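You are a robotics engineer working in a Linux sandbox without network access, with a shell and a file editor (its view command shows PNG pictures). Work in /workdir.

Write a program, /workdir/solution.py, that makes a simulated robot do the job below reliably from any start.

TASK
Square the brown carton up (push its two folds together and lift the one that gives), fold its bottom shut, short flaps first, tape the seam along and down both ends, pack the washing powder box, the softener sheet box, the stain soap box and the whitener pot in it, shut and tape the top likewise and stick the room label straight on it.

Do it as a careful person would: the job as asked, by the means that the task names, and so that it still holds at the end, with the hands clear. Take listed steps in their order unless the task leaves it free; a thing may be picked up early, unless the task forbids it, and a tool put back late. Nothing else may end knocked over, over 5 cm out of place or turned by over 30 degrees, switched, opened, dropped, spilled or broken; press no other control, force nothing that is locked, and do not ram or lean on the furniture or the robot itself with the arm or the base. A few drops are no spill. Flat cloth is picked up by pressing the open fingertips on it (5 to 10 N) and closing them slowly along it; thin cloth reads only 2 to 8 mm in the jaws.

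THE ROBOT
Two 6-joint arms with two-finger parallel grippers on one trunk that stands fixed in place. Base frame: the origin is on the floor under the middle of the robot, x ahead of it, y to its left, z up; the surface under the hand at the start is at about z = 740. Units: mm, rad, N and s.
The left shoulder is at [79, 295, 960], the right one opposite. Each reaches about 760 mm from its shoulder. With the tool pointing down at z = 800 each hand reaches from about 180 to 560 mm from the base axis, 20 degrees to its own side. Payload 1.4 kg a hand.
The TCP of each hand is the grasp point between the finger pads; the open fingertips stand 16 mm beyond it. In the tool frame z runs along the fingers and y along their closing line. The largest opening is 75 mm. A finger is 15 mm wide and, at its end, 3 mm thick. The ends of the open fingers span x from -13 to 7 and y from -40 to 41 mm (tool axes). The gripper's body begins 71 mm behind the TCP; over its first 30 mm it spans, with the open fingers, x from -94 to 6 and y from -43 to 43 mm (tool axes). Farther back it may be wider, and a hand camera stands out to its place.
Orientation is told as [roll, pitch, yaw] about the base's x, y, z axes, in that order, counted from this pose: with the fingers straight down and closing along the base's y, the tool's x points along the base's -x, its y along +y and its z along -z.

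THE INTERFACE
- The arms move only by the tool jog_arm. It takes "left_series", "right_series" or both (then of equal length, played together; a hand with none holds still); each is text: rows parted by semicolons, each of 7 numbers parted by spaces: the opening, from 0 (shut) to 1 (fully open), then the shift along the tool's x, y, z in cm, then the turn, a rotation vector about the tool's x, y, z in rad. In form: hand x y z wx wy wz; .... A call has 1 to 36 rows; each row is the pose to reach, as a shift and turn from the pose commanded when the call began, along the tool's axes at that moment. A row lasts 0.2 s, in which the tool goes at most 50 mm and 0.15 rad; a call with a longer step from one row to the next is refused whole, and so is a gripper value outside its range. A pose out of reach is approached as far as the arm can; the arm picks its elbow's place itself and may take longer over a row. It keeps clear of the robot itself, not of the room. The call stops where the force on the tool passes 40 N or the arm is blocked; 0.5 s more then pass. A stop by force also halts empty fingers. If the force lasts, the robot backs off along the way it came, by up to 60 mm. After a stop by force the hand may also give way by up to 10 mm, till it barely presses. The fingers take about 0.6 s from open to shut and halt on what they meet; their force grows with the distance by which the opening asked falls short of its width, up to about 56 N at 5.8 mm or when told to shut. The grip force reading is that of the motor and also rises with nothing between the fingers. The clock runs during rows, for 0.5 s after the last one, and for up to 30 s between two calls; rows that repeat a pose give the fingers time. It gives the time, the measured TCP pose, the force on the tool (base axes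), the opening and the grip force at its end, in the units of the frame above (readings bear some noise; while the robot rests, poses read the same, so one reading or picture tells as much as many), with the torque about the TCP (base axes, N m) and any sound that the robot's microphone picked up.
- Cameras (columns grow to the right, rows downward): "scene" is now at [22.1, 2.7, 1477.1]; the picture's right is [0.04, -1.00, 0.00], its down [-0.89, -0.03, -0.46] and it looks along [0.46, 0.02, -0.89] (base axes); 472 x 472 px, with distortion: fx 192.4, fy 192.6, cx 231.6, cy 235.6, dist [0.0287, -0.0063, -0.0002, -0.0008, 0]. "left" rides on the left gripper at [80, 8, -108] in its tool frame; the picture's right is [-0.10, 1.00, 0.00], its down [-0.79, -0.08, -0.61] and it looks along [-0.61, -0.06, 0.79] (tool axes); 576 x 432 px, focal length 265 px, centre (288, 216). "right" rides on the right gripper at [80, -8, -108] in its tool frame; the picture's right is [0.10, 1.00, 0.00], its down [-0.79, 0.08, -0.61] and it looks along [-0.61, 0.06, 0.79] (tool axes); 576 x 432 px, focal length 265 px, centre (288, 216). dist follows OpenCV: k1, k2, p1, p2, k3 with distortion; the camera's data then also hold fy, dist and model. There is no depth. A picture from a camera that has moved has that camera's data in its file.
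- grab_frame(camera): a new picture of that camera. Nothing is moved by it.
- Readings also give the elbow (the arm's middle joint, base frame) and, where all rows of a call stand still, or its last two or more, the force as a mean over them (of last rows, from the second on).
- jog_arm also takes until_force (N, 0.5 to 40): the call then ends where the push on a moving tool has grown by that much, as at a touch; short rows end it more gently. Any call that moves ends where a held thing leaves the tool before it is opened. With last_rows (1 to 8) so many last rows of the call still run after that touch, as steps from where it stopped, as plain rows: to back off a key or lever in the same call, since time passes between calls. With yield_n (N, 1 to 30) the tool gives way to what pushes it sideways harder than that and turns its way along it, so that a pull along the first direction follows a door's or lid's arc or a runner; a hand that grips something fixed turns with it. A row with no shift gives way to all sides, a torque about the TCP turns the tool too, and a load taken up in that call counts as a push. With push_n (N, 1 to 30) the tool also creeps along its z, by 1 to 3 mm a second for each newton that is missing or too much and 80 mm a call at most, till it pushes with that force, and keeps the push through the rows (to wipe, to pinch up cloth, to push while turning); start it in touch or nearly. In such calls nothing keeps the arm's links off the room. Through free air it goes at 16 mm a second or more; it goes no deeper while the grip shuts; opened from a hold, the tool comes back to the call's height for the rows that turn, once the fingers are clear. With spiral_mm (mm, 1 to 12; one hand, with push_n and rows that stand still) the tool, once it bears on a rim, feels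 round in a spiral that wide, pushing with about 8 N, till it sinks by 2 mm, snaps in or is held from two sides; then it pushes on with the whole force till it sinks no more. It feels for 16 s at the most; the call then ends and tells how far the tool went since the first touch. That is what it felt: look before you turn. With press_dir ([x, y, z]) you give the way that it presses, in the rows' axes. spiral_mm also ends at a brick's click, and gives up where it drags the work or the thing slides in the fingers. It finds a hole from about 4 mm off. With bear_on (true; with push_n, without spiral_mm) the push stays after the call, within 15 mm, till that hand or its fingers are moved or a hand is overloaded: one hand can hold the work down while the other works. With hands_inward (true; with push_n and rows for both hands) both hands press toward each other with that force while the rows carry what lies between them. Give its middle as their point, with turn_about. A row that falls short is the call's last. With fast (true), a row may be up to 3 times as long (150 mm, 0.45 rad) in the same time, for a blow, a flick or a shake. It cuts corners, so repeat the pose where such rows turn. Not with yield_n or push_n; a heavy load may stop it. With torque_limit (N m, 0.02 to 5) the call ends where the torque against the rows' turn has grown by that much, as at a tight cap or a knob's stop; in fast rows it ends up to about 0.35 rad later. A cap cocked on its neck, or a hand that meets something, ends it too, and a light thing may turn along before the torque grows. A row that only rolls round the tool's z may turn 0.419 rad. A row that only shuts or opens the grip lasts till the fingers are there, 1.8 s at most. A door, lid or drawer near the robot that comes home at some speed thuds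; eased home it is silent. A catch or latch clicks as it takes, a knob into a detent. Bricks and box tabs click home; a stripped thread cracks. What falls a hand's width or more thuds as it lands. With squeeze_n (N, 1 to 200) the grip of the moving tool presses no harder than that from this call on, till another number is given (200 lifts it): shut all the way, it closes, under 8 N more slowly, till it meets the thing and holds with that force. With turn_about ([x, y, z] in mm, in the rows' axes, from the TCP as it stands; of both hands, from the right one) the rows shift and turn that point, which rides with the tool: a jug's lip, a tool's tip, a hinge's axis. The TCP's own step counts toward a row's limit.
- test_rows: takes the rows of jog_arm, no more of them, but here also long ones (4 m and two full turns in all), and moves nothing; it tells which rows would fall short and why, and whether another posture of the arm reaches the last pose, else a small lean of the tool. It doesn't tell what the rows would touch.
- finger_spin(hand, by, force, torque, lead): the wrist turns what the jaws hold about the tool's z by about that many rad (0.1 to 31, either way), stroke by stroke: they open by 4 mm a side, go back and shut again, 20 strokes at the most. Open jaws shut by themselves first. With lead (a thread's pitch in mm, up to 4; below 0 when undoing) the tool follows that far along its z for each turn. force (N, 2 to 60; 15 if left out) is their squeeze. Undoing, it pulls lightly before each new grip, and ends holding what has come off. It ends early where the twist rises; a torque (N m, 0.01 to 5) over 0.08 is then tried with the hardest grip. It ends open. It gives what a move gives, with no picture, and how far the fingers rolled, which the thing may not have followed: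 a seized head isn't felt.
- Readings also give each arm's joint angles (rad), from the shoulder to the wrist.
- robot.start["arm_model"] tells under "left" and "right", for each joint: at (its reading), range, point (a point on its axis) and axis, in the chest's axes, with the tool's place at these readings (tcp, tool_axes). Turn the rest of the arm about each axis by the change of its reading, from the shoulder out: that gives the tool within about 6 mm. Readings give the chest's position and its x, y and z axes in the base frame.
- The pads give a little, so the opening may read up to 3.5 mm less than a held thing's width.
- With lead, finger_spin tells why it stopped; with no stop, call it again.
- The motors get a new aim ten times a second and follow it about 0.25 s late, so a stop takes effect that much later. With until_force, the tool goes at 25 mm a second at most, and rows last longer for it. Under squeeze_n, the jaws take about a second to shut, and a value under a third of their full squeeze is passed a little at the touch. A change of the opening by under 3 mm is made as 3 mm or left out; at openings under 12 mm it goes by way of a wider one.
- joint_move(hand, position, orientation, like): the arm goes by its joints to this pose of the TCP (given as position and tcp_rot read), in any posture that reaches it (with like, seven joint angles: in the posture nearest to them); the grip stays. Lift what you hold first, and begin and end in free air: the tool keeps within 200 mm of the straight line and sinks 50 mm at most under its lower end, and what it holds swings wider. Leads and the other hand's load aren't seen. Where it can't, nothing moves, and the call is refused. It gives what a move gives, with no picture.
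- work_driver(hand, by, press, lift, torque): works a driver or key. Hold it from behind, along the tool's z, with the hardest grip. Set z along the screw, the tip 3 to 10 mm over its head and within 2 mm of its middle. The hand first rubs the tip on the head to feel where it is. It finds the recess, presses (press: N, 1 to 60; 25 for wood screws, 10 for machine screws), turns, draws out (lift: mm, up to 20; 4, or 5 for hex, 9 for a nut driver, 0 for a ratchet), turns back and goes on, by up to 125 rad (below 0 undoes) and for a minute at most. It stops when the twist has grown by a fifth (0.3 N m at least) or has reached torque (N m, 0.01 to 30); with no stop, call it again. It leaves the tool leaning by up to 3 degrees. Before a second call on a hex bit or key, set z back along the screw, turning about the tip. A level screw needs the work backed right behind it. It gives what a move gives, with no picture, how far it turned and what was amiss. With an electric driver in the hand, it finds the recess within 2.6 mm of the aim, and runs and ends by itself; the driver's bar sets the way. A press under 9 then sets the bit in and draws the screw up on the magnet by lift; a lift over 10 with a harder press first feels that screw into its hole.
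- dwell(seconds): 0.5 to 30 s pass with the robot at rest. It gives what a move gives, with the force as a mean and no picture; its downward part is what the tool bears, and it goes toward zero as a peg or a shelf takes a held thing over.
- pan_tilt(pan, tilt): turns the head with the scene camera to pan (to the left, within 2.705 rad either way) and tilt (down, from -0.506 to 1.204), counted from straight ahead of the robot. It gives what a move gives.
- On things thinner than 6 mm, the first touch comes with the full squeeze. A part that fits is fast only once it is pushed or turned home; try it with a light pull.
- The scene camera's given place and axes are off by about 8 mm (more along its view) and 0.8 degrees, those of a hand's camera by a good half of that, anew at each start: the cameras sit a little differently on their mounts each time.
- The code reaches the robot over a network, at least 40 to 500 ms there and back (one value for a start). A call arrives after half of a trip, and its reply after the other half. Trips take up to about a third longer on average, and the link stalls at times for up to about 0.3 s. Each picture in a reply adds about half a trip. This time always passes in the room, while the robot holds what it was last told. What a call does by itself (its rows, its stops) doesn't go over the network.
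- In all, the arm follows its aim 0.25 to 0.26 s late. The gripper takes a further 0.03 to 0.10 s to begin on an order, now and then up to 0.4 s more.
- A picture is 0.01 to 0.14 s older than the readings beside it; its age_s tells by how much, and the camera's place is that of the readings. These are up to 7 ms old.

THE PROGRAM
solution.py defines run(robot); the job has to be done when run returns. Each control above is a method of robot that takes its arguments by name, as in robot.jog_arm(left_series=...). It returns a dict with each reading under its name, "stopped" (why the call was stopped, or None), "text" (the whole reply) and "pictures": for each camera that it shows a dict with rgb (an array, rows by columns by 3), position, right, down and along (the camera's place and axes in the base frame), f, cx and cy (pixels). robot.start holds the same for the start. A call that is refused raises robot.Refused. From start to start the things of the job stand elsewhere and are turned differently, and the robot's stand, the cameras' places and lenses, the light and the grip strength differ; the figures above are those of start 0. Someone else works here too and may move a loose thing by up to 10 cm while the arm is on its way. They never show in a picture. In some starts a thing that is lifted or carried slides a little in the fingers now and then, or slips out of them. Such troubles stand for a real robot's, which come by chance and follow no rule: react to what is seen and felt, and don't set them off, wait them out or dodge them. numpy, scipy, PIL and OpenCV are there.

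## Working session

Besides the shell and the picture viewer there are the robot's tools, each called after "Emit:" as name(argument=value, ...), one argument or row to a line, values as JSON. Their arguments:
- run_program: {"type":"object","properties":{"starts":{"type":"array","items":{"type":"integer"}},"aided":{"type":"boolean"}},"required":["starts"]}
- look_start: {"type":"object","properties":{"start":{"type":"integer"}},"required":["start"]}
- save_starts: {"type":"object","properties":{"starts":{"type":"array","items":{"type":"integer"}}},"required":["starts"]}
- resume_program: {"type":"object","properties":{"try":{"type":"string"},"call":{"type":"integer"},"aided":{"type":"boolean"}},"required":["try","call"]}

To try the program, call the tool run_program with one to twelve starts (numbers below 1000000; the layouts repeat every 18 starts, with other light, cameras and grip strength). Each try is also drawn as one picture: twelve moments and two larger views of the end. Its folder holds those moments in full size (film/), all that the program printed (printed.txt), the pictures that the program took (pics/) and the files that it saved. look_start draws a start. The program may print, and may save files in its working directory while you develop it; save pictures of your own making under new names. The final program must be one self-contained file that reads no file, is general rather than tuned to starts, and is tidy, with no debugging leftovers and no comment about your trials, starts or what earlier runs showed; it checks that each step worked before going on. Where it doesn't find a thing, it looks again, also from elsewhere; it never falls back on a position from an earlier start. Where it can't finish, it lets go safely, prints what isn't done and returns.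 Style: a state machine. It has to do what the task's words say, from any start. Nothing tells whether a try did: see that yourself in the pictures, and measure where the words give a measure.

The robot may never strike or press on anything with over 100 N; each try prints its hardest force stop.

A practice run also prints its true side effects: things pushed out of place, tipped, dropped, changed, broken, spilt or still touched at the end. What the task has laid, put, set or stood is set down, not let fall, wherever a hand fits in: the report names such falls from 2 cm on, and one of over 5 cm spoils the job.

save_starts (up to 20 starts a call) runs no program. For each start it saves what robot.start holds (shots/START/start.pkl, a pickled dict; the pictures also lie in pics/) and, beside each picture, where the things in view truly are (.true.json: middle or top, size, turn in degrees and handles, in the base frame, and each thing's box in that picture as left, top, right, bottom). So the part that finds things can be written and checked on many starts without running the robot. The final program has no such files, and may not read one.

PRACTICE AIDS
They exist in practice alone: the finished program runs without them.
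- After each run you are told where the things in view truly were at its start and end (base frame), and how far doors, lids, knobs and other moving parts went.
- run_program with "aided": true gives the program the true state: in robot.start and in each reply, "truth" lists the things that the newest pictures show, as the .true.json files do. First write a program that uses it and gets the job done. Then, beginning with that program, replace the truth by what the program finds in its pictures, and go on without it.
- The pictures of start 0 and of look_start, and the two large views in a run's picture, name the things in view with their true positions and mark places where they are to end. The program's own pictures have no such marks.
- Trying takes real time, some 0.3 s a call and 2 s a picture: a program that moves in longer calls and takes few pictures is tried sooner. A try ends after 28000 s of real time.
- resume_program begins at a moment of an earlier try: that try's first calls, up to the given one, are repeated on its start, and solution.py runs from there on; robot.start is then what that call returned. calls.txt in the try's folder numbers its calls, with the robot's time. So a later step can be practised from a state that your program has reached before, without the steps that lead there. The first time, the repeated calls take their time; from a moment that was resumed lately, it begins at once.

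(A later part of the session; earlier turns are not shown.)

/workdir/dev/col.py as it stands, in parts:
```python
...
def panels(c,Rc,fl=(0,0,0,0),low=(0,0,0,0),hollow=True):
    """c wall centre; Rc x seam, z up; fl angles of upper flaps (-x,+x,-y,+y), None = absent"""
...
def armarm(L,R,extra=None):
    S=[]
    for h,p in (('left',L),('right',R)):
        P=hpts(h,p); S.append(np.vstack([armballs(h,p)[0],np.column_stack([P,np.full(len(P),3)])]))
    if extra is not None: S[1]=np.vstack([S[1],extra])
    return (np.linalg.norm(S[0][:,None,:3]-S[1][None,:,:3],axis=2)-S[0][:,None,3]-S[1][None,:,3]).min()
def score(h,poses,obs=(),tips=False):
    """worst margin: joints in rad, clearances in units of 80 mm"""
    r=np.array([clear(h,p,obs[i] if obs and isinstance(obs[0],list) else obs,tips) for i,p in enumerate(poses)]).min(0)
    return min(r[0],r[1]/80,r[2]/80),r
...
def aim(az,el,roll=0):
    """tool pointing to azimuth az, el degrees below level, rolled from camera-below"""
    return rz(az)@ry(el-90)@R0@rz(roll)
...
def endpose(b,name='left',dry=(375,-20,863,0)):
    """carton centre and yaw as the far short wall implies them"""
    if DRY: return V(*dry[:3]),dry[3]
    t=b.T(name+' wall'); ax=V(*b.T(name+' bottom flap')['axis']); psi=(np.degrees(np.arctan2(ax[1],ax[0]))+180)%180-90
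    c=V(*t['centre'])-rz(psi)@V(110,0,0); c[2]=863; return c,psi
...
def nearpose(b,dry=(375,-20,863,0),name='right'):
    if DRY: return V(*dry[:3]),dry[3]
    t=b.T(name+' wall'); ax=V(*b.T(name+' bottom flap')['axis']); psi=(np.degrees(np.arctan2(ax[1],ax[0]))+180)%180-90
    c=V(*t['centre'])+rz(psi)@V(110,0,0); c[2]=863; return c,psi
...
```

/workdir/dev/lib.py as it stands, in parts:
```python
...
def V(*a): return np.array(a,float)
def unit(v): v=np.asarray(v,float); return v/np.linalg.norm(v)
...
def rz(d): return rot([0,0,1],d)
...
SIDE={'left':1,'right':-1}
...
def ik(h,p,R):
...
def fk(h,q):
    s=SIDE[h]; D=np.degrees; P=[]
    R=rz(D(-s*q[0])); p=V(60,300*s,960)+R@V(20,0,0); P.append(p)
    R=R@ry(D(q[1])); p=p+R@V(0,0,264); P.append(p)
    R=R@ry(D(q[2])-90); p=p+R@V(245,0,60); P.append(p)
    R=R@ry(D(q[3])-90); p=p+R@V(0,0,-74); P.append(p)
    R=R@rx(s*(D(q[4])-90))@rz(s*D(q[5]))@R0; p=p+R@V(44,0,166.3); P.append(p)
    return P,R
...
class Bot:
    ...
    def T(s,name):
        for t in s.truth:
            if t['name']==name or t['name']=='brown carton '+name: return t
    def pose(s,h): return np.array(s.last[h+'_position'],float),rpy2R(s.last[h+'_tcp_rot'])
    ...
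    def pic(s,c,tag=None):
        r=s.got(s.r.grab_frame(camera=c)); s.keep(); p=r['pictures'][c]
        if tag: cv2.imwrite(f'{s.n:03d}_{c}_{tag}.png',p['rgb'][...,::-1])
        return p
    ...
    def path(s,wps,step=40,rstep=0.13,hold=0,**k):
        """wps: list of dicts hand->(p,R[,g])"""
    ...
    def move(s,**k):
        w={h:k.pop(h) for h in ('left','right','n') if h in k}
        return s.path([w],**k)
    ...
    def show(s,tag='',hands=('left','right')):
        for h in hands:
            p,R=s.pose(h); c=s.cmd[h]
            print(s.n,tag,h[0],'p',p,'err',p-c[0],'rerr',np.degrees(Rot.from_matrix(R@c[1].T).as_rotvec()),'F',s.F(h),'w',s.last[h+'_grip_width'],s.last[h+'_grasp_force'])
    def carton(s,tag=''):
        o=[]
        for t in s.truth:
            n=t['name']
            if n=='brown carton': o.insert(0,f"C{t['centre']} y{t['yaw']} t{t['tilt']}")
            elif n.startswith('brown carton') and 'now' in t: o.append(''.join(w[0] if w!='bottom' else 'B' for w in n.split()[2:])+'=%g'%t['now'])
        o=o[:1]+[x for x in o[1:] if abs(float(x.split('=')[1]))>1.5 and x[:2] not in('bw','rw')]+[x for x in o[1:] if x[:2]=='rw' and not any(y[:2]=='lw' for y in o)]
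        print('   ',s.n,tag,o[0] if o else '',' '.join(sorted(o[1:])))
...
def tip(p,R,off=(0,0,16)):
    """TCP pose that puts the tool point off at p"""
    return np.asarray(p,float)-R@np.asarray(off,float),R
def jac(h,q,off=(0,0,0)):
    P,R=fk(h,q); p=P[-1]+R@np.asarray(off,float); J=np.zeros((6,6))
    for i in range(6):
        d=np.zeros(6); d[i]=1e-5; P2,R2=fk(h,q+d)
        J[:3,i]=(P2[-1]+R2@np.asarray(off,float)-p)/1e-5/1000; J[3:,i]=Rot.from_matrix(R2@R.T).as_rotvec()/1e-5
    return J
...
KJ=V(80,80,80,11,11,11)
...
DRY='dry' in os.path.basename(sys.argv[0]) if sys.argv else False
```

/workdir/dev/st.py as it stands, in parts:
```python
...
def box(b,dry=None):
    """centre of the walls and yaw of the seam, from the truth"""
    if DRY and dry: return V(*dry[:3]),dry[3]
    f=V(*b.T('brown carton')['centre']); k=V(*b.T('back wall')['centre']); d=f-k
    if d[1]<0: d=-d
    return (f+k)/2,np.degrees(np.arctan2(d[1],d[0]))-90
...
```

Emit:
resume_program(
  try="044_start0",
  call=33,
  aided=true,
)

```text
start 0: the program ran to its end; ended at 91 s after 13 calls; force stops 0; side effects: kit carton left bottom is still touched; kit carton right bottom is still touched; picture: runs/047_start0/film.png
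truly, at the start (base frame, mm): brown carton middle [308.0, -19.0, 742.0], turned -90.0 degrees; washing powder box middle [401.0, 391.0, 760.0], turned 145.0 degrees; brown carton inside top [266.0, -19.0, 818.0], turned -90.0 degrees; softener sheet box middle [352.0, 321.0, 757.0], turned 145.0 degrees; stain soap box middle [335.0, 222.0, 757.0], turned 145.0 degrees; whitener pot middle [264.0, 271.0, 764.0], turned 145.0 degrees; room label middle [550.0, -365.0, 815.0], turned -108.0 degrees; brown carton left bottom flap middle [226.0, 17.0, 748.0], turned to 0.0 degrees (shut 90.0, open 0.0); brown carton left wall middle [308.0, 16.0, 748.0], turned to 2.0 degrees (shut 90.0, open 0.0); brown carton front bottom flap middle [222.0, -18.0, 742.0], turned to 0.0 degrees (shut 90.0, open 0.0); brown carton left top flap middle [391.0, 16.0, 748.0], turned to 0.0 degrees (shut 90.0, open 0.0); brown carton front top flap middle [395.0, -19.0, 742.0], turned to 0.0 degrees (shut 90.0, open 0.0); brown carton back bottom flap middle [221.0, -168.0, 751.0], turned to 0.0 degrees (shut 90.0, open 0.0); brown carton back wall middle [307.0, -169.0, 751.0], turned to 178.0 degrees (shut 90.0, open 0.0); goods tray middle [350.0, 319.0, 746.0], turned 145.0 degrees; brown carton back top flap middle [394.0, -169.0, 751.0], turned to 0.0 degrees (shut 90.0, open 0.0)
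truly, at the end (base frame, mm): brown carton middle [409.0, 12.0, 864.0], turned -160.0 degrees; brown carton inside top [435.0, -60.0, 906.0], turned -160.0 degrees; whitener pot middle [264.0, 271.0, 764.0], turned 145.0 degrees; room label middle [550.0, -365.0, 815.0], turned -108.0 degrees; brown carton left bottom flap middle [510.0, -27.0, 946.0], turned to 3.7 degrees (shut 90.0, open 0.0); brown carton right wall middle [302.0, -103.0, 864.0], turned to 68.0 degrees (shut 90.0, open 0.0); brown carton right bottom flap middle [306.0, -103.0, 946.0], turned to 6.2 degrees (shut 90.0, open 0.0); brown carton front bottom flap middle [409.0, 13.0, 950.0], turned to -1.4 degrees (shut 90.0, open 0.0); brown carton right top flap middle [303.0, -103.0, 782.0], turned to 1.0 degrees (shut 90.0, open 0.0); brown carton left wall middle [512.0, -27.0, 864.0], turned to 68.0 degrees (shut 90.0, open 0.0); brown carton back bottom flap middle [406.0, -143.0, 950.0], turned to -1.5 degrees (shut 90.0, open 0.0); brown carton back wall middle [405.0, -142.0, 864.0], turned to 112.0 degrees (shut 90.0, open 0.0); brown carton back top flap middle [405.0, -141.0, 778.0], turned to 1.3 degrees (shut 90.0, open 0.0); brown carton front top flap middle [409.0, 12.0, 778.0], turned to -0.5 degrees (shut 90.0, open 0.0); brown carton left top flap middle [512.0, -27.0, 782.0], turned to 0.0 degrees (shut 90.0, open 0.0); carton leaflet middle [679.0, 12.0, 873.0], turned -93.0 degrees
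truly, parts that move: brown carton left bottom flap turns from 90 (shut) to 0 (open) degrees: 0 at the start, -12.5 to 6.7 on the way, 3.7 at the end; brown carton left wall turns from 90 (shut) to 0 (open) degrees: 2 at the start, 2 to 104.1 on the way, 68 at the end; brown carton front bottom flap turns from 90 (shut) to 0 (open) degrees: 0 at the start, -2.7 to 0 on the way, -1.4 at the end; brown carton left top flap turns from 90 (shut) to 0 (open) degrees: 0 at the start, 0 to 0 on the way, 0 at the end; brown carton front top flap turns from 90 (shut) to 0 (open) degrees: 0 at the start, -0.6 to 0.9 on the way, -0.5 at the end; brown carton back bottom flap turns from 90 (shut) to 0 (open) degrees: 0 at the start, -1.5 to 0 on the way, -1.5 at the end; brown carton back wall turns from 90 (shut) to 0 (open) degrees: 178 at the start, 75.9 to 178 on the way, 112 at the end; brown carton back top flap turns from 90 (shut) to 0 (open) degrees: 0 at the start, 0 to 4 on the way, 1.3 at the end
    34  C[377.0, 25.0, 871.0] y-154.0 t88 lBf=-2 lw=67.9
34  r p [476.6   1.1 990.7] err [ 2.8 -0.7  0. ] rerr [-0.7 -3.   0.4] F [-13.2  -2.9  -5.3] w 2.6 55.8
    35  C[370.0, 2.0, 871.0] y-154.0 t93 lBf=2.4 lw=68
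35  r p [476.3 -26.4 977.5] err [ 2.5 11.8 24.8] rerr [ 2.9 -1.8  0.3] F [ 7.7  2.6 10.4] w 2.6 55.9
[366.3 -34.7 863. ] 4.004172940709395
    37  C[369.0, 1.0, 870.0] y-154.0 t93 btf=3 lBf=2.5 lw=68
    38  C[361.0, 65.0, 865.0] y170.0 t90 btf=3.9 fBf=-2.7 lw=104.1
38  l p [303.7  63.9 979.3] err [  9.8 -10.9   9. ] rerr [-2.1 -2.3  0.2] F [ 3.  -4.7  3.7] w 1.0 0.5
38  r p [474.7 -27.4 974.6] err [ 0.9 10.8 21.9] rerr [ 2.9 -1.8  0.7] F [3.8 3.8 7. ] w 2.6 55.6
    39  C[362.0, 18.0, 865.0] y-166.0 t90 btf=4 lw=80.1
[369.7 -77.3 863. ] 4.004172940709395
    41  C[379.0, 12.0, 864.0] y-164.0 t90 lBf=5 lw=78.5 rBf=12.7
(array([386.7, -86.3, 863. ]), np.float64(4.004172940709395)) [290.9 -83.7 961.4]
    42  C[388.0, 9.0, 864.0] y-163.0 t90 lBf=6.7 lw=76.8 rBf=15.3
(array([396.7, -93.3, 863. ]), np.float64(4.004172940709395)) [294.4 -82.1 932.5]
42  l p [287.8 -76.1 945.8] err [-15.  -17.7  14.7] rerr [-4.9  0.8 -1.9] F [-8.5  7.2  1.3] w 0.7 0.0
42  r p [490.9 -30.3 972.7] err [17.1  7.9 20. ] rerr [ 2.7 -6.7  0.7] F [3.2 1.7 3.9] w 2.6 56.2
    44  C[410.0, 12.0, 864.0] y-161.0 t90 lBf=4.7 lw=68.1 rBf=8.5
(array([ 411.9, -105.4,  863. ]), np.float64(-2.290610042638491)) [296.7 -66.3 892.5]
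    45  C[409.0, 12.0, 864.0] y-160.0 t90 lBf=3.7 lw=68 rBf=6.2
(array([ 412. , -106.3,  863. ]), np.float64(-1.7183580016554743)) [278.6 -67.7 869.8]
45  l p [274.1 -63.3 884.5] err [ 6.3 -1.9 15.9] rerr [-1.1 -1.8 -0.3] F [-0.2 -0.4  4.9] w 1.0 0.1
45  r p [492.1 -29.9 975.5] err [1.2 0.4 2.8] rerr [ 0.1 -0.4  0. ] F [-4.6 -0.1 -2.1] w 37.6 0.1
```

```bash
cd /workdir
cat >> dev/lib.py <<'E'
DQMAX=V(.1,.1,.1,.3,.3,.2)
def servo(b,wps,gain=.8,n=2,rep=0,tol=4,say=None,keep=False):
    """wps: dicts hand->(p,R,g[,force]); each is one call, with the lag of the last call added"""
    if not keep or not hasattr(b,'dq'): b.dq={h:np.zeros(6) for h in SIDE}
    for k,w in enumerate(list(wps)+[wps[-1]]*rep):
        c={}
        for h in SIDE:
            if h not in w: continue
            t=w[h]; q=ik(h,*t[:2])[0]+b.dq[h]
            if len(t)>3: q=q+jac(h,q,(0,0,16)).T@np.r_[t[3],0,0,0]/KJ
            P,R=fk(h,q); c[h]=(P[-1],R,t[2])
        b.path([dict(c,n=w.get('n',n))]); E=[]
        for h in c:
            if not DRY: b.dq[h]=np.clip(b.dq[h]+gain*(ik(h,*w[h][:2])[0]-ik(h,*b.pose(h))[0]),-DQMAX,DQMAX)
            E.append(b.pose(h)[0]-w[h][0])
        if say: say(E)
        if k>=len(wps)-1 and max(map(np.linalg.norm,E))<tol: break
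Bot.servo=servo
E
cat > solution.py <<'E'
import sys; sys.path.insert(0,'/workdir/dev')
from col import *
def run(robot):
    b=Bot(robot,res=(47,39)); Z=V(0,0,1)
    c0,psi=nearpose(b,(370,-77,863,4)); c1,_=endpose(b,dry=(366,-35,863,4)); Rc=rz(psi); print(c0,c1,psi)
    hold=(*b.pose('right'),0); b.dq={'left':np.zeros(6),'right':ik('right',*b.cmd['right'])[0]-ik('right',*hold[:2])[0]}
    def N(x,z,m,f,el,g=0):
        c=c0+(c1-c0)*m; d=unit(V(z,0,-x)) if x>0 else V(1,0,0)
        w=dict(left=(*tip(c+Rc@V(-108+x,0,48+z),aim(-40,el,30)),.02,Rc@d*f))
        if g==0: w['right']=(*hold[:2],0,-Rc@V(d[0],0,0)*f)
        return w
    say=lambda E:(print(*E,end=''),b.carton())
    b.servo([N(-25,58,0,0,45),N(-5,58,0,0,45),N(8,58,.3,2,45),N(18,56,.7,3,47),N(30,52,1,4,50),N(42,43,1,4,52),N(48,32,1,4,54)],say=say,keep=True); b.show()
    b.move(right=(*b.pose('right'),.5),n=3); b.carton()
    b.servo([N(51,15,1,4,57,1),N(52,0,1,4,60,1),N(50,-15,1,4,60,1),N(45,-27,1,4,60,1)],rep=2,say=say,keep=True)
    b.show(); b.pic('scene')
E
python dev/dry.py
```

```text
[370. -77. 863.] [366. -35. 863.] 4
[0. 0. 0.] [ -1.4 -10.8 -21.9][ 0. -0.  0.] [ -1.4 -10.8 -21.9][7.5 3.  1.8] [-12.3  -9.6 -23.6][9.7 5.1 0.4] [-17.1  -9.2 -24.2][10.3  7.5 -3. ] [-20.5  -8.8 -24.5][ 6.5  8.7 -7.4] [-17.2  -9.2 -24.2][  2.8   9.3 -10.5] [-13.6  -9.5 -23.7][ -3.    9.8 -13.7][ -8.4   9.6 -15.3][-13.8   9.7 -16.5][-17.4   9.1 -16.3][-17.4   9.1 -16.3][-17.4   9.1 -16.3]dry ok, 14 s
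```

Emit:
resume_program(
  try="047_start0",
  call=39,
  aided=true,
)

```text
start 0: the program ran to its end; ended at 94 s after 15 calls; force stops 0; side effects: kit carton right bottom is still touched; picture: runs/048_start0/film.png
truly, at the start (base frame, mm): brown carton middle [308.0, -19.0, 742.0], turned -90.0 degrees; washing powder box middle [401.0, 391.0, 760.0], turned 145.0 degrees; brown carton inside top [266.0, -19.0, 818.0], turned -90.0 degrees; softener sheet box middle [352.0, 321.0, 757.0], turned 145.0 degrees; stain soap box middle [335.0, 222.0, 757.0], turned 145.0 degrees; whitener pot middle [264.0, 271.0, 764.0], turned 145.0 degrees; room label middle [550.0, -365.0, 815.0], turned -108.0 degrees; brown carton left bottom flap middle [226.0, 17.0, 748.0], turned to 0.0 degrees (shut 90.0, open 0.0); brown carton left wall middle [308.0, 16.0, 748.0], turned to 2.0 degrees (shut 90.0, open 0.0); brown carton front bottom flap middle [222.0, -18.0, 742.0], turned to 0.0 degrees (shut 90.0, open 0.0); brown carton left top flap middle [391.0, 16.0, 748.0], turned to 0.0 degrees (shut 90.0, open 0.0); brown carton front top flap middle [395.0, -19.0, 742.0], turned to 0.0 degrees (shut 90.0, open 0.0); brown carton back bottom flap middle [221.0, -168.0, 751.0], turned to 0.0 degrees (shut 90.0, open 0.0); brown carton back wall middle [307.0, -169.0, 751.0], turned to 178.0 degrees (shut 90.0, open 0.0); goods tray middle [350.0, 319.0, 746.0], turned 145.0 degrees; brown carton back top flap middle [394.0, -169.0, 751.0], turned to 0.0 degrees (shut 90.0, open 0.0)
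truly, at the end (base frame, mm): brown carton middle [359.0, 14.0, 864.0], turned -175.0 degrees; washing powder box middle [401.0, 391.0, 760.0], turned 145.0 degrees; stain soap box middle [335.0, 222.0, 757.0], turned 145.0 degrees; whitener pot middle [264.0, 271.0, 764.0], turned 145.0 degrees; room label middle [550.0, -365.0, 815.0], turned -108.0 degrees; brown carton right bottom flap middle [281.0, -71.0, 885.0], turned to 127.1 degrees (shut 90.0, open 0.0); brown carton left bottom flap middle [472.0, -54.0, 946.0], turned to 1.5 degrees (shut 90.0, open 0.0); brown carton right wall middle [250.0, -72.0, 864.0], turned to 87.0 degrees (shut 90.0, open 0.0); brown carton front bottom flap middle [359.0, 15.0, 950.0], turned to -1.4 degrees (shut 90.0, open 0.0); brown carton left wall middle [473.0, -54.0, 864.0], turned to 87.0 degrees (shut 90.0, open 0.0); brown carton right top flap middle [251.0, -72.0, 782.0], turned to 1.1 degrees (shut 90.0, open 0.0); brown carton back wall middle [364.0, -140.0, 864.0], turned to 93.0 degrees (shut 90.0, open 0.0); brown carton back bottom flap middle [364.0, -140.0, 950.0], turned to -1.4 degrees (shut 90.0, open 0.0); brown carton front top flap middle [359.0, 14.0, 778.0], turned to -0.0 degrees (shut 90.0, open 0.0); brown carton back top flap middle [364.0, -139.0, 778.0], turned to 1.3 degrees (shut 90.0, open 0.0); brown carton left top flap middle [473.0, -54.0, 782.0], turned to 0.0 degrees (shut 90.0, open 0.0)
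truly, parts that move: brown carton left bottom flap turns from 90 (shut) to 0 (open) degrees: 0 at the start, -12.4 to 2.6 on the way, 1.5 at the end; brown carton left wall turns from 90 (shut) to 0 (open) degrees: 2 at the start, 2 to 101.6 on the way, 87 at the end; brown carton front bottom flap turns from 90 (shut) to 0 (open) degrees: 0 at the start, -4.3 to 0 on the way, -1.4 at the end; brown carton left top flap turns from 90 (shut) to 0 (open) degrees: 0 at the start, 0 to 0 on the way, 0 at the end; brown carton front top flap turns from 90 (shut) to 0 (open) degrees: 0 at the start, -0.5 to 0.9 on the way, -0 at the end; brown carton back bottom flap turns from 90 (shut) to 0 (open) degrees: 0 at the start, -4.1 to 0 on the way, -1.4 at the end; brown carton back wall turns from 90 (shut) to 0 (open) degrees: 178 at the start, 78.4 to 178 on the way, 93 at the end; brown carton back top flap turns from 90 (shut) to 0 (open) degrees: 0 at the start, 0 to 3.1 on the way, 1.3 at the end
[373.7 -88.3 863. ] [369.3 -40.7 863. ] 4.004172940709395
[-2.1  5.5 -4.2] [ 1.3 -0.5 -0.7]    40  C[366.0, 11.0, 864.0] y-162.0 t90 lBf=1.8 lw=76.4
[-1.5  3.3  1.6] [ 1.4 -0.4 -0.7]    41  C[367.0, 7.0, 864.0] y-160.0 t90 btf=3.1 lBf=1.8 lw=74.6
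[  5.2 -10.1   2.5] [ 0.8 -0.6 -1. ]    42  C[368.0, 5.0, 864.0] y-160.0 t90 btf=3.1 lBf=1.8 lw=73.7 rBf=7.4
[ -0.2 -12.5   0.8] [-0.8  0.6 -1.2]    43  C[367.0, 9.0, 864.0] y-162.0 t90 btf=3.1 lBf=2.6 lw=76 rBf=12
[-0.9 -2.9 -1.3] [-1.   0.2 -1.3]    44  C[364.0, 21.0, 864.0] y-168.0 t90 lBf=2.6 lw=82.4 rBf=28.9
[-5.7  9.7 -0.4] [-0.5  0.2 -1.2]    45  C[363.0, 28.0, 864.0] y-172.0 t90 btf=2.6 lBf=2.4 lw=85.9 rBf=41.2
[-1.4  9.9 -1.2] [ 0.2 -0.2 -0.8]    46  C[363.0, 28.0, 864.0] y-172.0 t90 bBf=-1.6 btf=2.6 lBf=2.4 lw=86 rBf=56.6
46  l p [300.8 -28.9 954.7] err [-7.4 -4.7  7.5] rerr [-2.7 -0.5 -0.2] F [-6.9  5.8 -0.3] w 1.0 0.0
46  r p [475.4 -27.6 973.8] err [14.6  8.8 18. ] rerr [ 3.5 -6.3  1.5] F [1.5 1.7 2.7] w 2.6 56.2
    47  C[368.0, 29.0, 864.0] y-173.0 t90 bBf=-1.6 lw=85.9 rBf=56.3
[ 7.1  2.  11.5]    48  C[375.0, 22.0, 864.0] y-172.0 t90 bBf=-4.1 lw=85 rBf=59.8
[ 8.4 -0.4  3.4]    49  C[374.0, 17.0, 864.0] y-174.0 t90 btf=1.8 lw=87.4 rBf=85.4
[-0.4 -1.1  3.1]    50  C[365.0, 15.0, 864.0] y-175.0 t90 lw=87.4 rBf=103.1
[-7.7 -2.  -0.8]    51  C[359.0, 14.0, 864.0] y-175.0 t90 lw=87 rBf=122.4
[-8.3 -1.5 -5.4]    52  C[359.0, 14.0, 864.0] y-175.0 t90 lw=87 rBf=128.2
[-6.2 -0.7 -5.3]    53  C[359.0, 14.0, 864.0] y-175.0 t90 lw=87 rBf=127.2
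53  l p [294.1 -40.6 892.6] err [  7.2 -11.4  18.4] rerr [-3.1 -1.8 -0.6] F [1.3 0.  5.9] w 1.0 0.0
53  r p [472.  -28.6 972.4] err [-3.4 -1.  -1.4] rerr [-0.6  1.3 -0.2] F [-3.9 -1.3 -1.8] w 37.6 0.1
```

```bash
cd /workdir
cat > solution.py <<'E'
import sys; sys.path.insert(0,'/workdir/dev')
from col import *
def run(robot):
    b=Bot(robot,res=(48,47)); Z=V(0,0,1)
    c,psi=box(b,(372,-47,863,6)); Rc=rz(psi); print(c,psi)
    b.obs=panels(c,Rc,(56,0,0,0))
    p,R=b.pose('right'); b.path([dict(right=(p-R[:,2]*30+45*Z,R),n=3)])
    def S(h,x,z,f=4,lat=0):
        s=SIDE[h]; d=unit(V(s*z,0,-x)) if x>0 else V(s,0,0); t=np.clip(x/50,0,1)
        R=aim(-40,45+15*t,30) if s>0 else aim(90,40+26*t,30)
        return (*tip(c+Rc@V(s*(x-108),lat,48+z),rz(psi)@R),.02,Rc@d*f)
    b.path([dict(right=S('right',-30,110)[:3]),dict(right=S('right',-28,58)[:3])]); b.carton(); b.obs=()
    say=lambda E:(print(*E,end=''),b.carton())
    L=S('left',48,32); b.dq={'right':np.zeros(6),'left':ik('left',*b.cmd['left'])[0]-ik('left',*b.pose('left'))[0]}
    L=(*L[:3],V(0,0,0))
    b.servo([dict(left=L,right=S('right',*a)) for a in ((-15,58,0),(0,58,1),(15,56,2),(30,52,4),(42,43),(48,32))],say=say,keep=True)
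    b.servo([dict(left=(*S('left',*a)[:3],V(0,0,0)),right=S('right',*a)) for a in ((51,15),(52,0),(50,-13),(47,-22))],rep=2,say=say,keep=True)
    b.show(); b.pic('scene')
    b.path([{h:S(h,50,20)[:3] for h in SIDE},{h:S(h,50,110)[:3] for h in SIDE}],hold=1); b.carton()
    c,psi=box(b,(372,-47,863,6)); Rc=rz(psi); print(c,psi); b.obs=panels(c,Rc,(90,90,0,0))
    def G(h,x,z,f=5):
        s=SIDE[h]; d=unit(V(0,-s*z,-x)) if x>0 else V(0,-s,0); t=np.clip(x/50,0,1)
        return (*tip(c+Rc@V(0,s*(73-x),48+z),aim(-s*75+psi/2,20+25*t,0)),.02,Rc@d*f)
    b.path([{h:G(h,-30,130)[:3] for h in SIDE},{h:G(h,-28,58)[:3] for h in SIDE}]); b.carton(); b.obs=()
    b.servo([{h:G(h,*a) for h in SIDE} for a in ((-15,58,0),(0,58,1),(15,56,3),(30,52,5),(42,43),(48,32),(51,18),(52,5),(52,0))],rep=1,say=say)
    b.show(); b.pic('scene')
    b.path([{h:G(h,45,50)[:3] for h in SIDE},{h:G(h,-30,90)[:3] for h in SIDE}],hold=1); b.carton(); b.pic('scene')
E
python dev/dry.py | grep -v '^\[.*\]\[' 
```

```text
[372. -47. 863.] 6
  line [7] r ik 0.24 obs 8@0/3 room 223
!! reach right row 3 [ 510.5  -44.8 1031.3] [0.31, 1.03, 0.24, 1.63, 0.72, -0.73] -0.51reach
```

```bash
cd /workdir && cat > tmp/s6.py <<'E'
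import sys; sys.path.insert(0,'/workdir/dev')
from col import *
I=np.eye(3)
for cz,cx in ((863,375),(795,395)):
  c=V(cx,-30,cz); o=[]
  for az,daz,el,de,ro in itertools.product((50,65,80),(0,-25,-50),(35,45,55),(10,20,30),(-30,0,30,60)):
    P=[];O=[]
    for x,z,al in ((-28,95,0),(-25,58,0),(35,48,33),(52,0,93),(47,-24,125)):
        t=np.clip(x/50,0,1); P.append((*tip(c+V(108-x,0,48+z),aim(az+daz*t,el+de*t,ro)),.02)); O.append(panels(c,I,(60,al,0,0)))
    s,r=score('right',P,O)
    L=(*tip(c+V(-60,0,48+20),aim(-40,60,30)),.02); L2=(*tip(c+V(-60,0,48-22),aim(-40,60,30)),.02)
    aa=min(armarm(L,P[2]),armarm(L2,P[4]))
    o.append((round(min(s,aa/80),2),np.round(r,2).tolist(),round(aa),az,daz,el,de,ro))
  for r in sorted(o)[::-1][:8]: print(r)
E
python tmp/s6.py | sed 's/np.float64//g'
```

```text
((0.1), [0.21, 8.37, 170.46], 30, 80, -50, 55, 20, -30)
((0.1), [0.21, 8.14, 170.46], 37, 80, 0, 55, 20, -30)
((0.08), [0.21, 6.57, 166.95], 27, 80, -25, 55, 10, -30)
((0.07), [0.21, 5.94, 166.95], 20, 80, -50, 55, 10, -30)
((0.07), [0.21, 5.45, 166.95], 25, 80, 0, 55, 10, -30)
((0.06), [0.52, 5.13, 166.7], 26, 80, -25, 45, 20, -30)
((0.06), [0.52, 5.13, 166.7], 19, 80, -50, 45, 20, -30)
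((0.06), [0.52, 4.48, 166.7], 25, 80, 0, 45, 20, -30)
((0.1), [0.48, 8.37, 102.46], 30, 80, -50, 55, 20, -30)
((0.1), [0.48, 8.14, 102.46], 37, 80, 0, 55, 20, -30)
((0.08), [0.48, 6.57, 98.95], 27, 80, -25, 55, 10, -30)
((0.07), [0.48, 5.94, 98.95], 20, 80, -50, 55, 10, -30)
((0.07), [0.48, 5.45, 98.95], 25, 80, 0, 55, 10, -30)
((0.07), [0.17, 5.34, 103.94], 41, 80, 0, 55, 20, 0)
((0.07), [0.17, 5.34, 103.94], 41, 80, -25, 55, 20, 0)
((0.07), [0.17, 5.34, 101.23], 43, 80, 0, 55, 10, 0)
```

```bash
cd /workdir && sed -i 's/O.append(panels(c,I,(60,al,0,0)))/O.append(panels(c,I,(60,None if al else 0,0,0)))/; s/for az,daz,el,de,ro in itertools.product((50,65,80)/for az,daz,el,de,ro in itertools.product((65,80)/' tmp/s6.py && python tmp/s6.py | sed 's/np.float64//g'
```

```text
((0.12), [0.21, 9.31, 170.46], 37, 80, 0, 55, 20, -30)
((0.12), [0.21, 9.31, 166.95], 27, 80, -25, 55, 10, -30)
((0.1), [0.21, 8.37, 170.46], 30, 80, -50, 55, 20, -30)
((0.07), [0.21, 5.94, 166.95], 20, 80, -50, 55, 10, -30)
((0.07), [0.21, 5.45, 166.95], 25, 80, 0, 55, 10, -30)
((0.06), [0.52, 5.13, 166.7], 26, 80, -25, 45, 20, -30)
((0.06), [0.52, 5.13, 166.7], 19, 80, -50, 45, 20, -30)
((0.06), [0.52, 5.13, 162.62], 8, 80, -25, 45, 10, -30)
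((0.12), [0.48, 9.31, 102.46], 37, 80, 0, 55, 20, -30)
((0.12), [0.48, 9.31, 98.95], 27, 80, -25, 55, 10, -30)
((0.1), [0.48, 8.37, 102.46], 30, 80, -50, 55, 20, -30)
((0.07), [0.48, 5.94, 98.95], 20, 80, -50, 55, 10, -30)
((0.07), [0.48, 5.45, 98.95], 25, 80, 0, 55, 10, -30)
((0.07), [0.17, 5.34, 103.94], 41, 80, 0, 55, 20, 0)
((0.07), [0.17, 5.34, 103.94], 41, 80, -25, 55, 20, 0)
((0.07), [0.17, 5.34, 101.23], 43, 80, 0, 55, 10, 0)
```

```bash
cd /workdir && sed -i 's/aim(90,40+26\*t,30)/aim(75-15*t,48+22*t,-20)/; s/S(.right.,-30,110)/S("right",-28,98)/' solution.py && python dev/dry.py | sed 's/\[[-0-9. ]*\]//g'
```

```text
 6
  line  r ik 0.24 obs 8@0/3 room 223
  line  r ik 0.26 obs 8@4/5 room 223
             6
  line  arms 12
       line  arms 12
   line  arms 8
   line  arms 10
   line  arms 13
   line  arms 14
 dry ok, 31 s
```

```bash
cd /workdir && sed -i 's/20+25\*t,0/18+17*t,0/' solution.py && python dev/dry.py | sed 's/\[[-0-9. ]*\]//g'
```

```text
 6
  line  r ik 0.24 obs 8@0/3 room 223
  line  r ik 0.26 obs 8@4/5 room 223
             6
  line  arms 13
          dry ok, 31 s
```

Emit:
resume_program(
  try="048_start0",
  call=47,
  aided=true,
)

```text
start 0: the program crashed; ended at 98 s after 10 calls; force stops 0; side effects: kit carton left bottom is still touched; kit carton right bottom is still touched; picture: runs/049_start0/film.png
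truly, at the start (base frame, mm): brown carton middle [308.0, -19.0, 742.0], turned -90.0 degrees; washing powder box middle [401.0, 391.0, 760.0], turned 145.0 degrees; brown carton inside top [266.0, -19.0, 818.0], turned -90.0 degrees; softener sheet box middle [352.0, 321.0, 757.0], turned 145.0 degrees; stain soap box middle [335.0, 222.0, 757.0], turned 145.0 degrees; whitener pot middle [264.0, 271.0, 764.0], turned 145.0 degrees; room label middle [550.0, -365.0, 815.0], turned -108.0 degrees; brown carton left bottom flap middle [226.0, 17.0, 748.0], turned to 0.0 degrees (shut 90.0, open 0.0); brown carton left wall middle [308.0, 16.0, 748.0], turned to 2.0 degrees (shut 90.0, open 0.0); brown carton front bottom flap middle [222.0, -18.0, 742.0], turned to 0.0 degrees (shut 90.0, open 0.0); brown carton left top flap middle [391.0, 16.0, 748.0], turned to 0.0 degrees (shut 90.0, open 0.0); brown carton front top flap middle [395.0, -19.0, 742.0], turned to 0.0 degrees (shut 90.0, open 0.0); brown carton back bottom flap middle [221.0, -168.0, 751.0], turned to 0.0 degrees (shut 90.0, open 0.0); brown carton back wall middle [307.0, -169.0, 751.0], turned to 178.0 degrees (shut 90.0, open 0.0); goods tray middle [350.0, 319.0, 746.0], turned 145.0 degrees; brown carton back top flap middle [394.0, -169.0, 751.0], turned to 0.0 degrees (shut 90.0, open 0.0)
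truly, at the end (base frame, mm): brown carton middle [359.0, 15.0, 864.0], turned -167.0 degrees; brown carton inside top [376.0, -60.0, 906.0], turned -167.0 degrees; softener sheet box middle [352.0, 321.0, 757.0], turned 145.0 degrees; stain soap box middle [335.0, 222.0, 757.0], turned 145.0 degrees; whitener pot middle [264.0, 271.0, 764.0], turned 145.0 degrees; room label middle [550.0, -365.0, 815.0], turned -108.0 degrees; brown carton left bottom flap middle [447.0, -42.0, 926.0], turned to 62.6 degrees (shut 90.0, open 0.0); brown carton right bottom flap middle [297.0, -80.0, 921.0], turned to 70.4 degrees (shut 90.0, open 0.0); brown carton front bottom flap middle [359.0, 17.0, 950.0], turned to -3.0 degrees (shut 90.0, open 0.0); brown carton right wall middle [262.0, -85.0, 864.0], turned to 85.8 degrees (shut 90.0, open 0.0); brown carton back bottom flap middle [383.0, -140.0, 950.0], turned to -5.1 degrees (shut 90.0, open 0.0); brown carton right top flap middle [262.0, -85.0, 782.0], turned to 1.1 degrees (shut 90.0, open 0.0); brown carton front top flap middle [359.0, 16.0, 778.0], turned to -1.9 degrees (shut 90.0, open 0.0); carton leaflet middle [679.0, 12.0, 873.0], turned -93.0 degrees; red tape gun middle [302.0, -385.0, 769.0], turned -17.0 degrees; label feeder middle [575.0, -373.0, 777.0], turned -108.0 degrees
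truly, parts that move: brown carton left bottom flap turns from 90 (shut) to 0 (open) degrees: 0 at the start, 0 to 62.6 on the way, 62.6 at the end; brown carton left wall turns from 90 (shut) to 0 (open) degrees: 2 at the start, 2 to 86 on the way, 85.8 at the end; brown carton front bottom flap turns from 90 (shut) to 0 (open) degrees: 0 at the start, -4.4 to 0 on the way, -3 at the end; brown carton left top flap turns from 90 (shut) to 0 (open) degrees: 0 at the start, 0 to 0 on the way, 0 at the end; brown carton front top flap turns from 90 (shut) to 0 (open) degrees: 0 at the start, -1.9 to 0 on the way, -1.9 at the end; brown carton back bottom flap turns from 90 (shut) to 0 (open) degrees: 0 at the start, -8.5 to 0 on the way, -5.1 at the end; brown carton back wall turns from 90 (shut) to 0 (open) degrees: 178 at the start, 94 to 178 on the way, 94.2 at the end; brown carton back top flap turns from 90 (shut) to 0 (open) degrees: 0 at the start, 0 to 1.3 on the way, 1.3 at the end
[372.5 -47.5 864. ] 3.3664606634298053
    49  C[368.0, 29.0, 864.0] y-173.0 t90 bBf=-1.7 lBf=2.2 lw=85.9 rBf=56.3
[ 4.9  2.7 -1.7] [ 3.7 -3.4 -8.8]    50  C[373.0, 17.0, 864.0] y-170.0 t90 bBf=-2.8 lBf=3.4 lw=85.3 rBf=55.9
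[0.3 2.3 0.2] [ 2.4 -0.6 -2.3]    51  C[370.0, 18.0, 866.0] y-170.0 t90 bBf=-3.2 lBf=9.2 lw=84.8 rBf=54.5
[-1.   1.6  0.2] [ 7.1  6.3 -1.1]    52  C[368.0, 23.0, 866.0] y-167.0 t90 bBf=-6.7 lBf=14.7 lw=82.6 rBf=54.6
[-3.9 -0.5  0.3] [-1.5 -2.7 -2. ]    53  C[365.0, 19.0, 867.0] y-168.0 t90 bBf=-6.5 lBf=30 lw=82.9 rBf=55.3
[-4.7 -1.1  0. ] [ 1.7 -2.8 12. ]    54  C[365.0, 17.0, 868.0] y-169.0 t90 bBf=-6.2 fBf=-1.6 lBf=33.2 lw=83.1 rBf=55.6
[-5.6 -1.9 -0.6] [-0.3 -1.1 11. ]    55  C[358.0, 17.0, 864.0] y-168.0 t90 bBf=-6.1 fBf=-2.9 lBf=41.7 lw=83.2 rBf=55.7
[-4.1 -2.5  9.5] [ 2.   1.3 17.5]    56  C[359.0, 16.0, 864.0] y-167.0 t90 bBf=-8.5 fBf=-4.4 lBf=49.9 lw=83.3 rBf=62.5
  # 57 ['right hand out of reach, approached as far as the arm can: row 1 (row 1: the arm would meet the other arm; sho']
clock: 98.4
left_position: [310.4, -47.0, 943.0]
left_tcp_rot: [0.283, -0.475, -1.225]
left_wrist_force: [-3.6, -0.5, 9.1]
left_torque: [0.05, 0.13, 0.04]
left_grip_width: 1.0
left_grasp_force: 0.1
left_joint angles: [1.038, 0.304, 0.0, 1.676, 0.646, 1.765, -0.169]
left_elbow: [110.1, 214.9, 1212.0]
right_position: [427.3, -50.4, 948.2]
right_tcp_rot: [-0.127, -0.31, 1.466]
right_wrist_force: [2.7, -1.3, 6.5]
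right_torque: [-0.01, -0.02, 0.07]
right_grip_width: 1.0
right_grasp_force: 0.1
right_joint angles: [0.614, 0.506, 0.0, 1.309, 1.021, 1.426, -0.81]
right_elbow: [181.1, -214.9, 1191.1]
ri
short
```

```bash
cd /workdir && ls dev runs | head -100
```

```text
dev:
__pycache__
col.py
dry.py
gun.py
lib.py
lib0.py
mont.py
st.py

runs:
002_start1
003_start6
004_start0
005_start0
006_start0
007_start0
008_start0
009_start16
009_start2
009_start6
009_start8
010_start0
011_start0
012_start0
013_start0
014_start0
015_start0
016_start0
017_start0
017_start11
018_start0
019_start0
020_start0
021_start0
022_start0
023_start0
024_start0
025_start0
026_start0
027_start0
028_start0
029_start0
030_start0
031_start0
032_start0
033_start0
034_start0
035_start0
036_start0
037_start0
038_start0
039_start0
040_start0
041_start0
042_start0
043_start0
044_start0
045_start0
046_start0
047_start0
048_start0
049_start0
```

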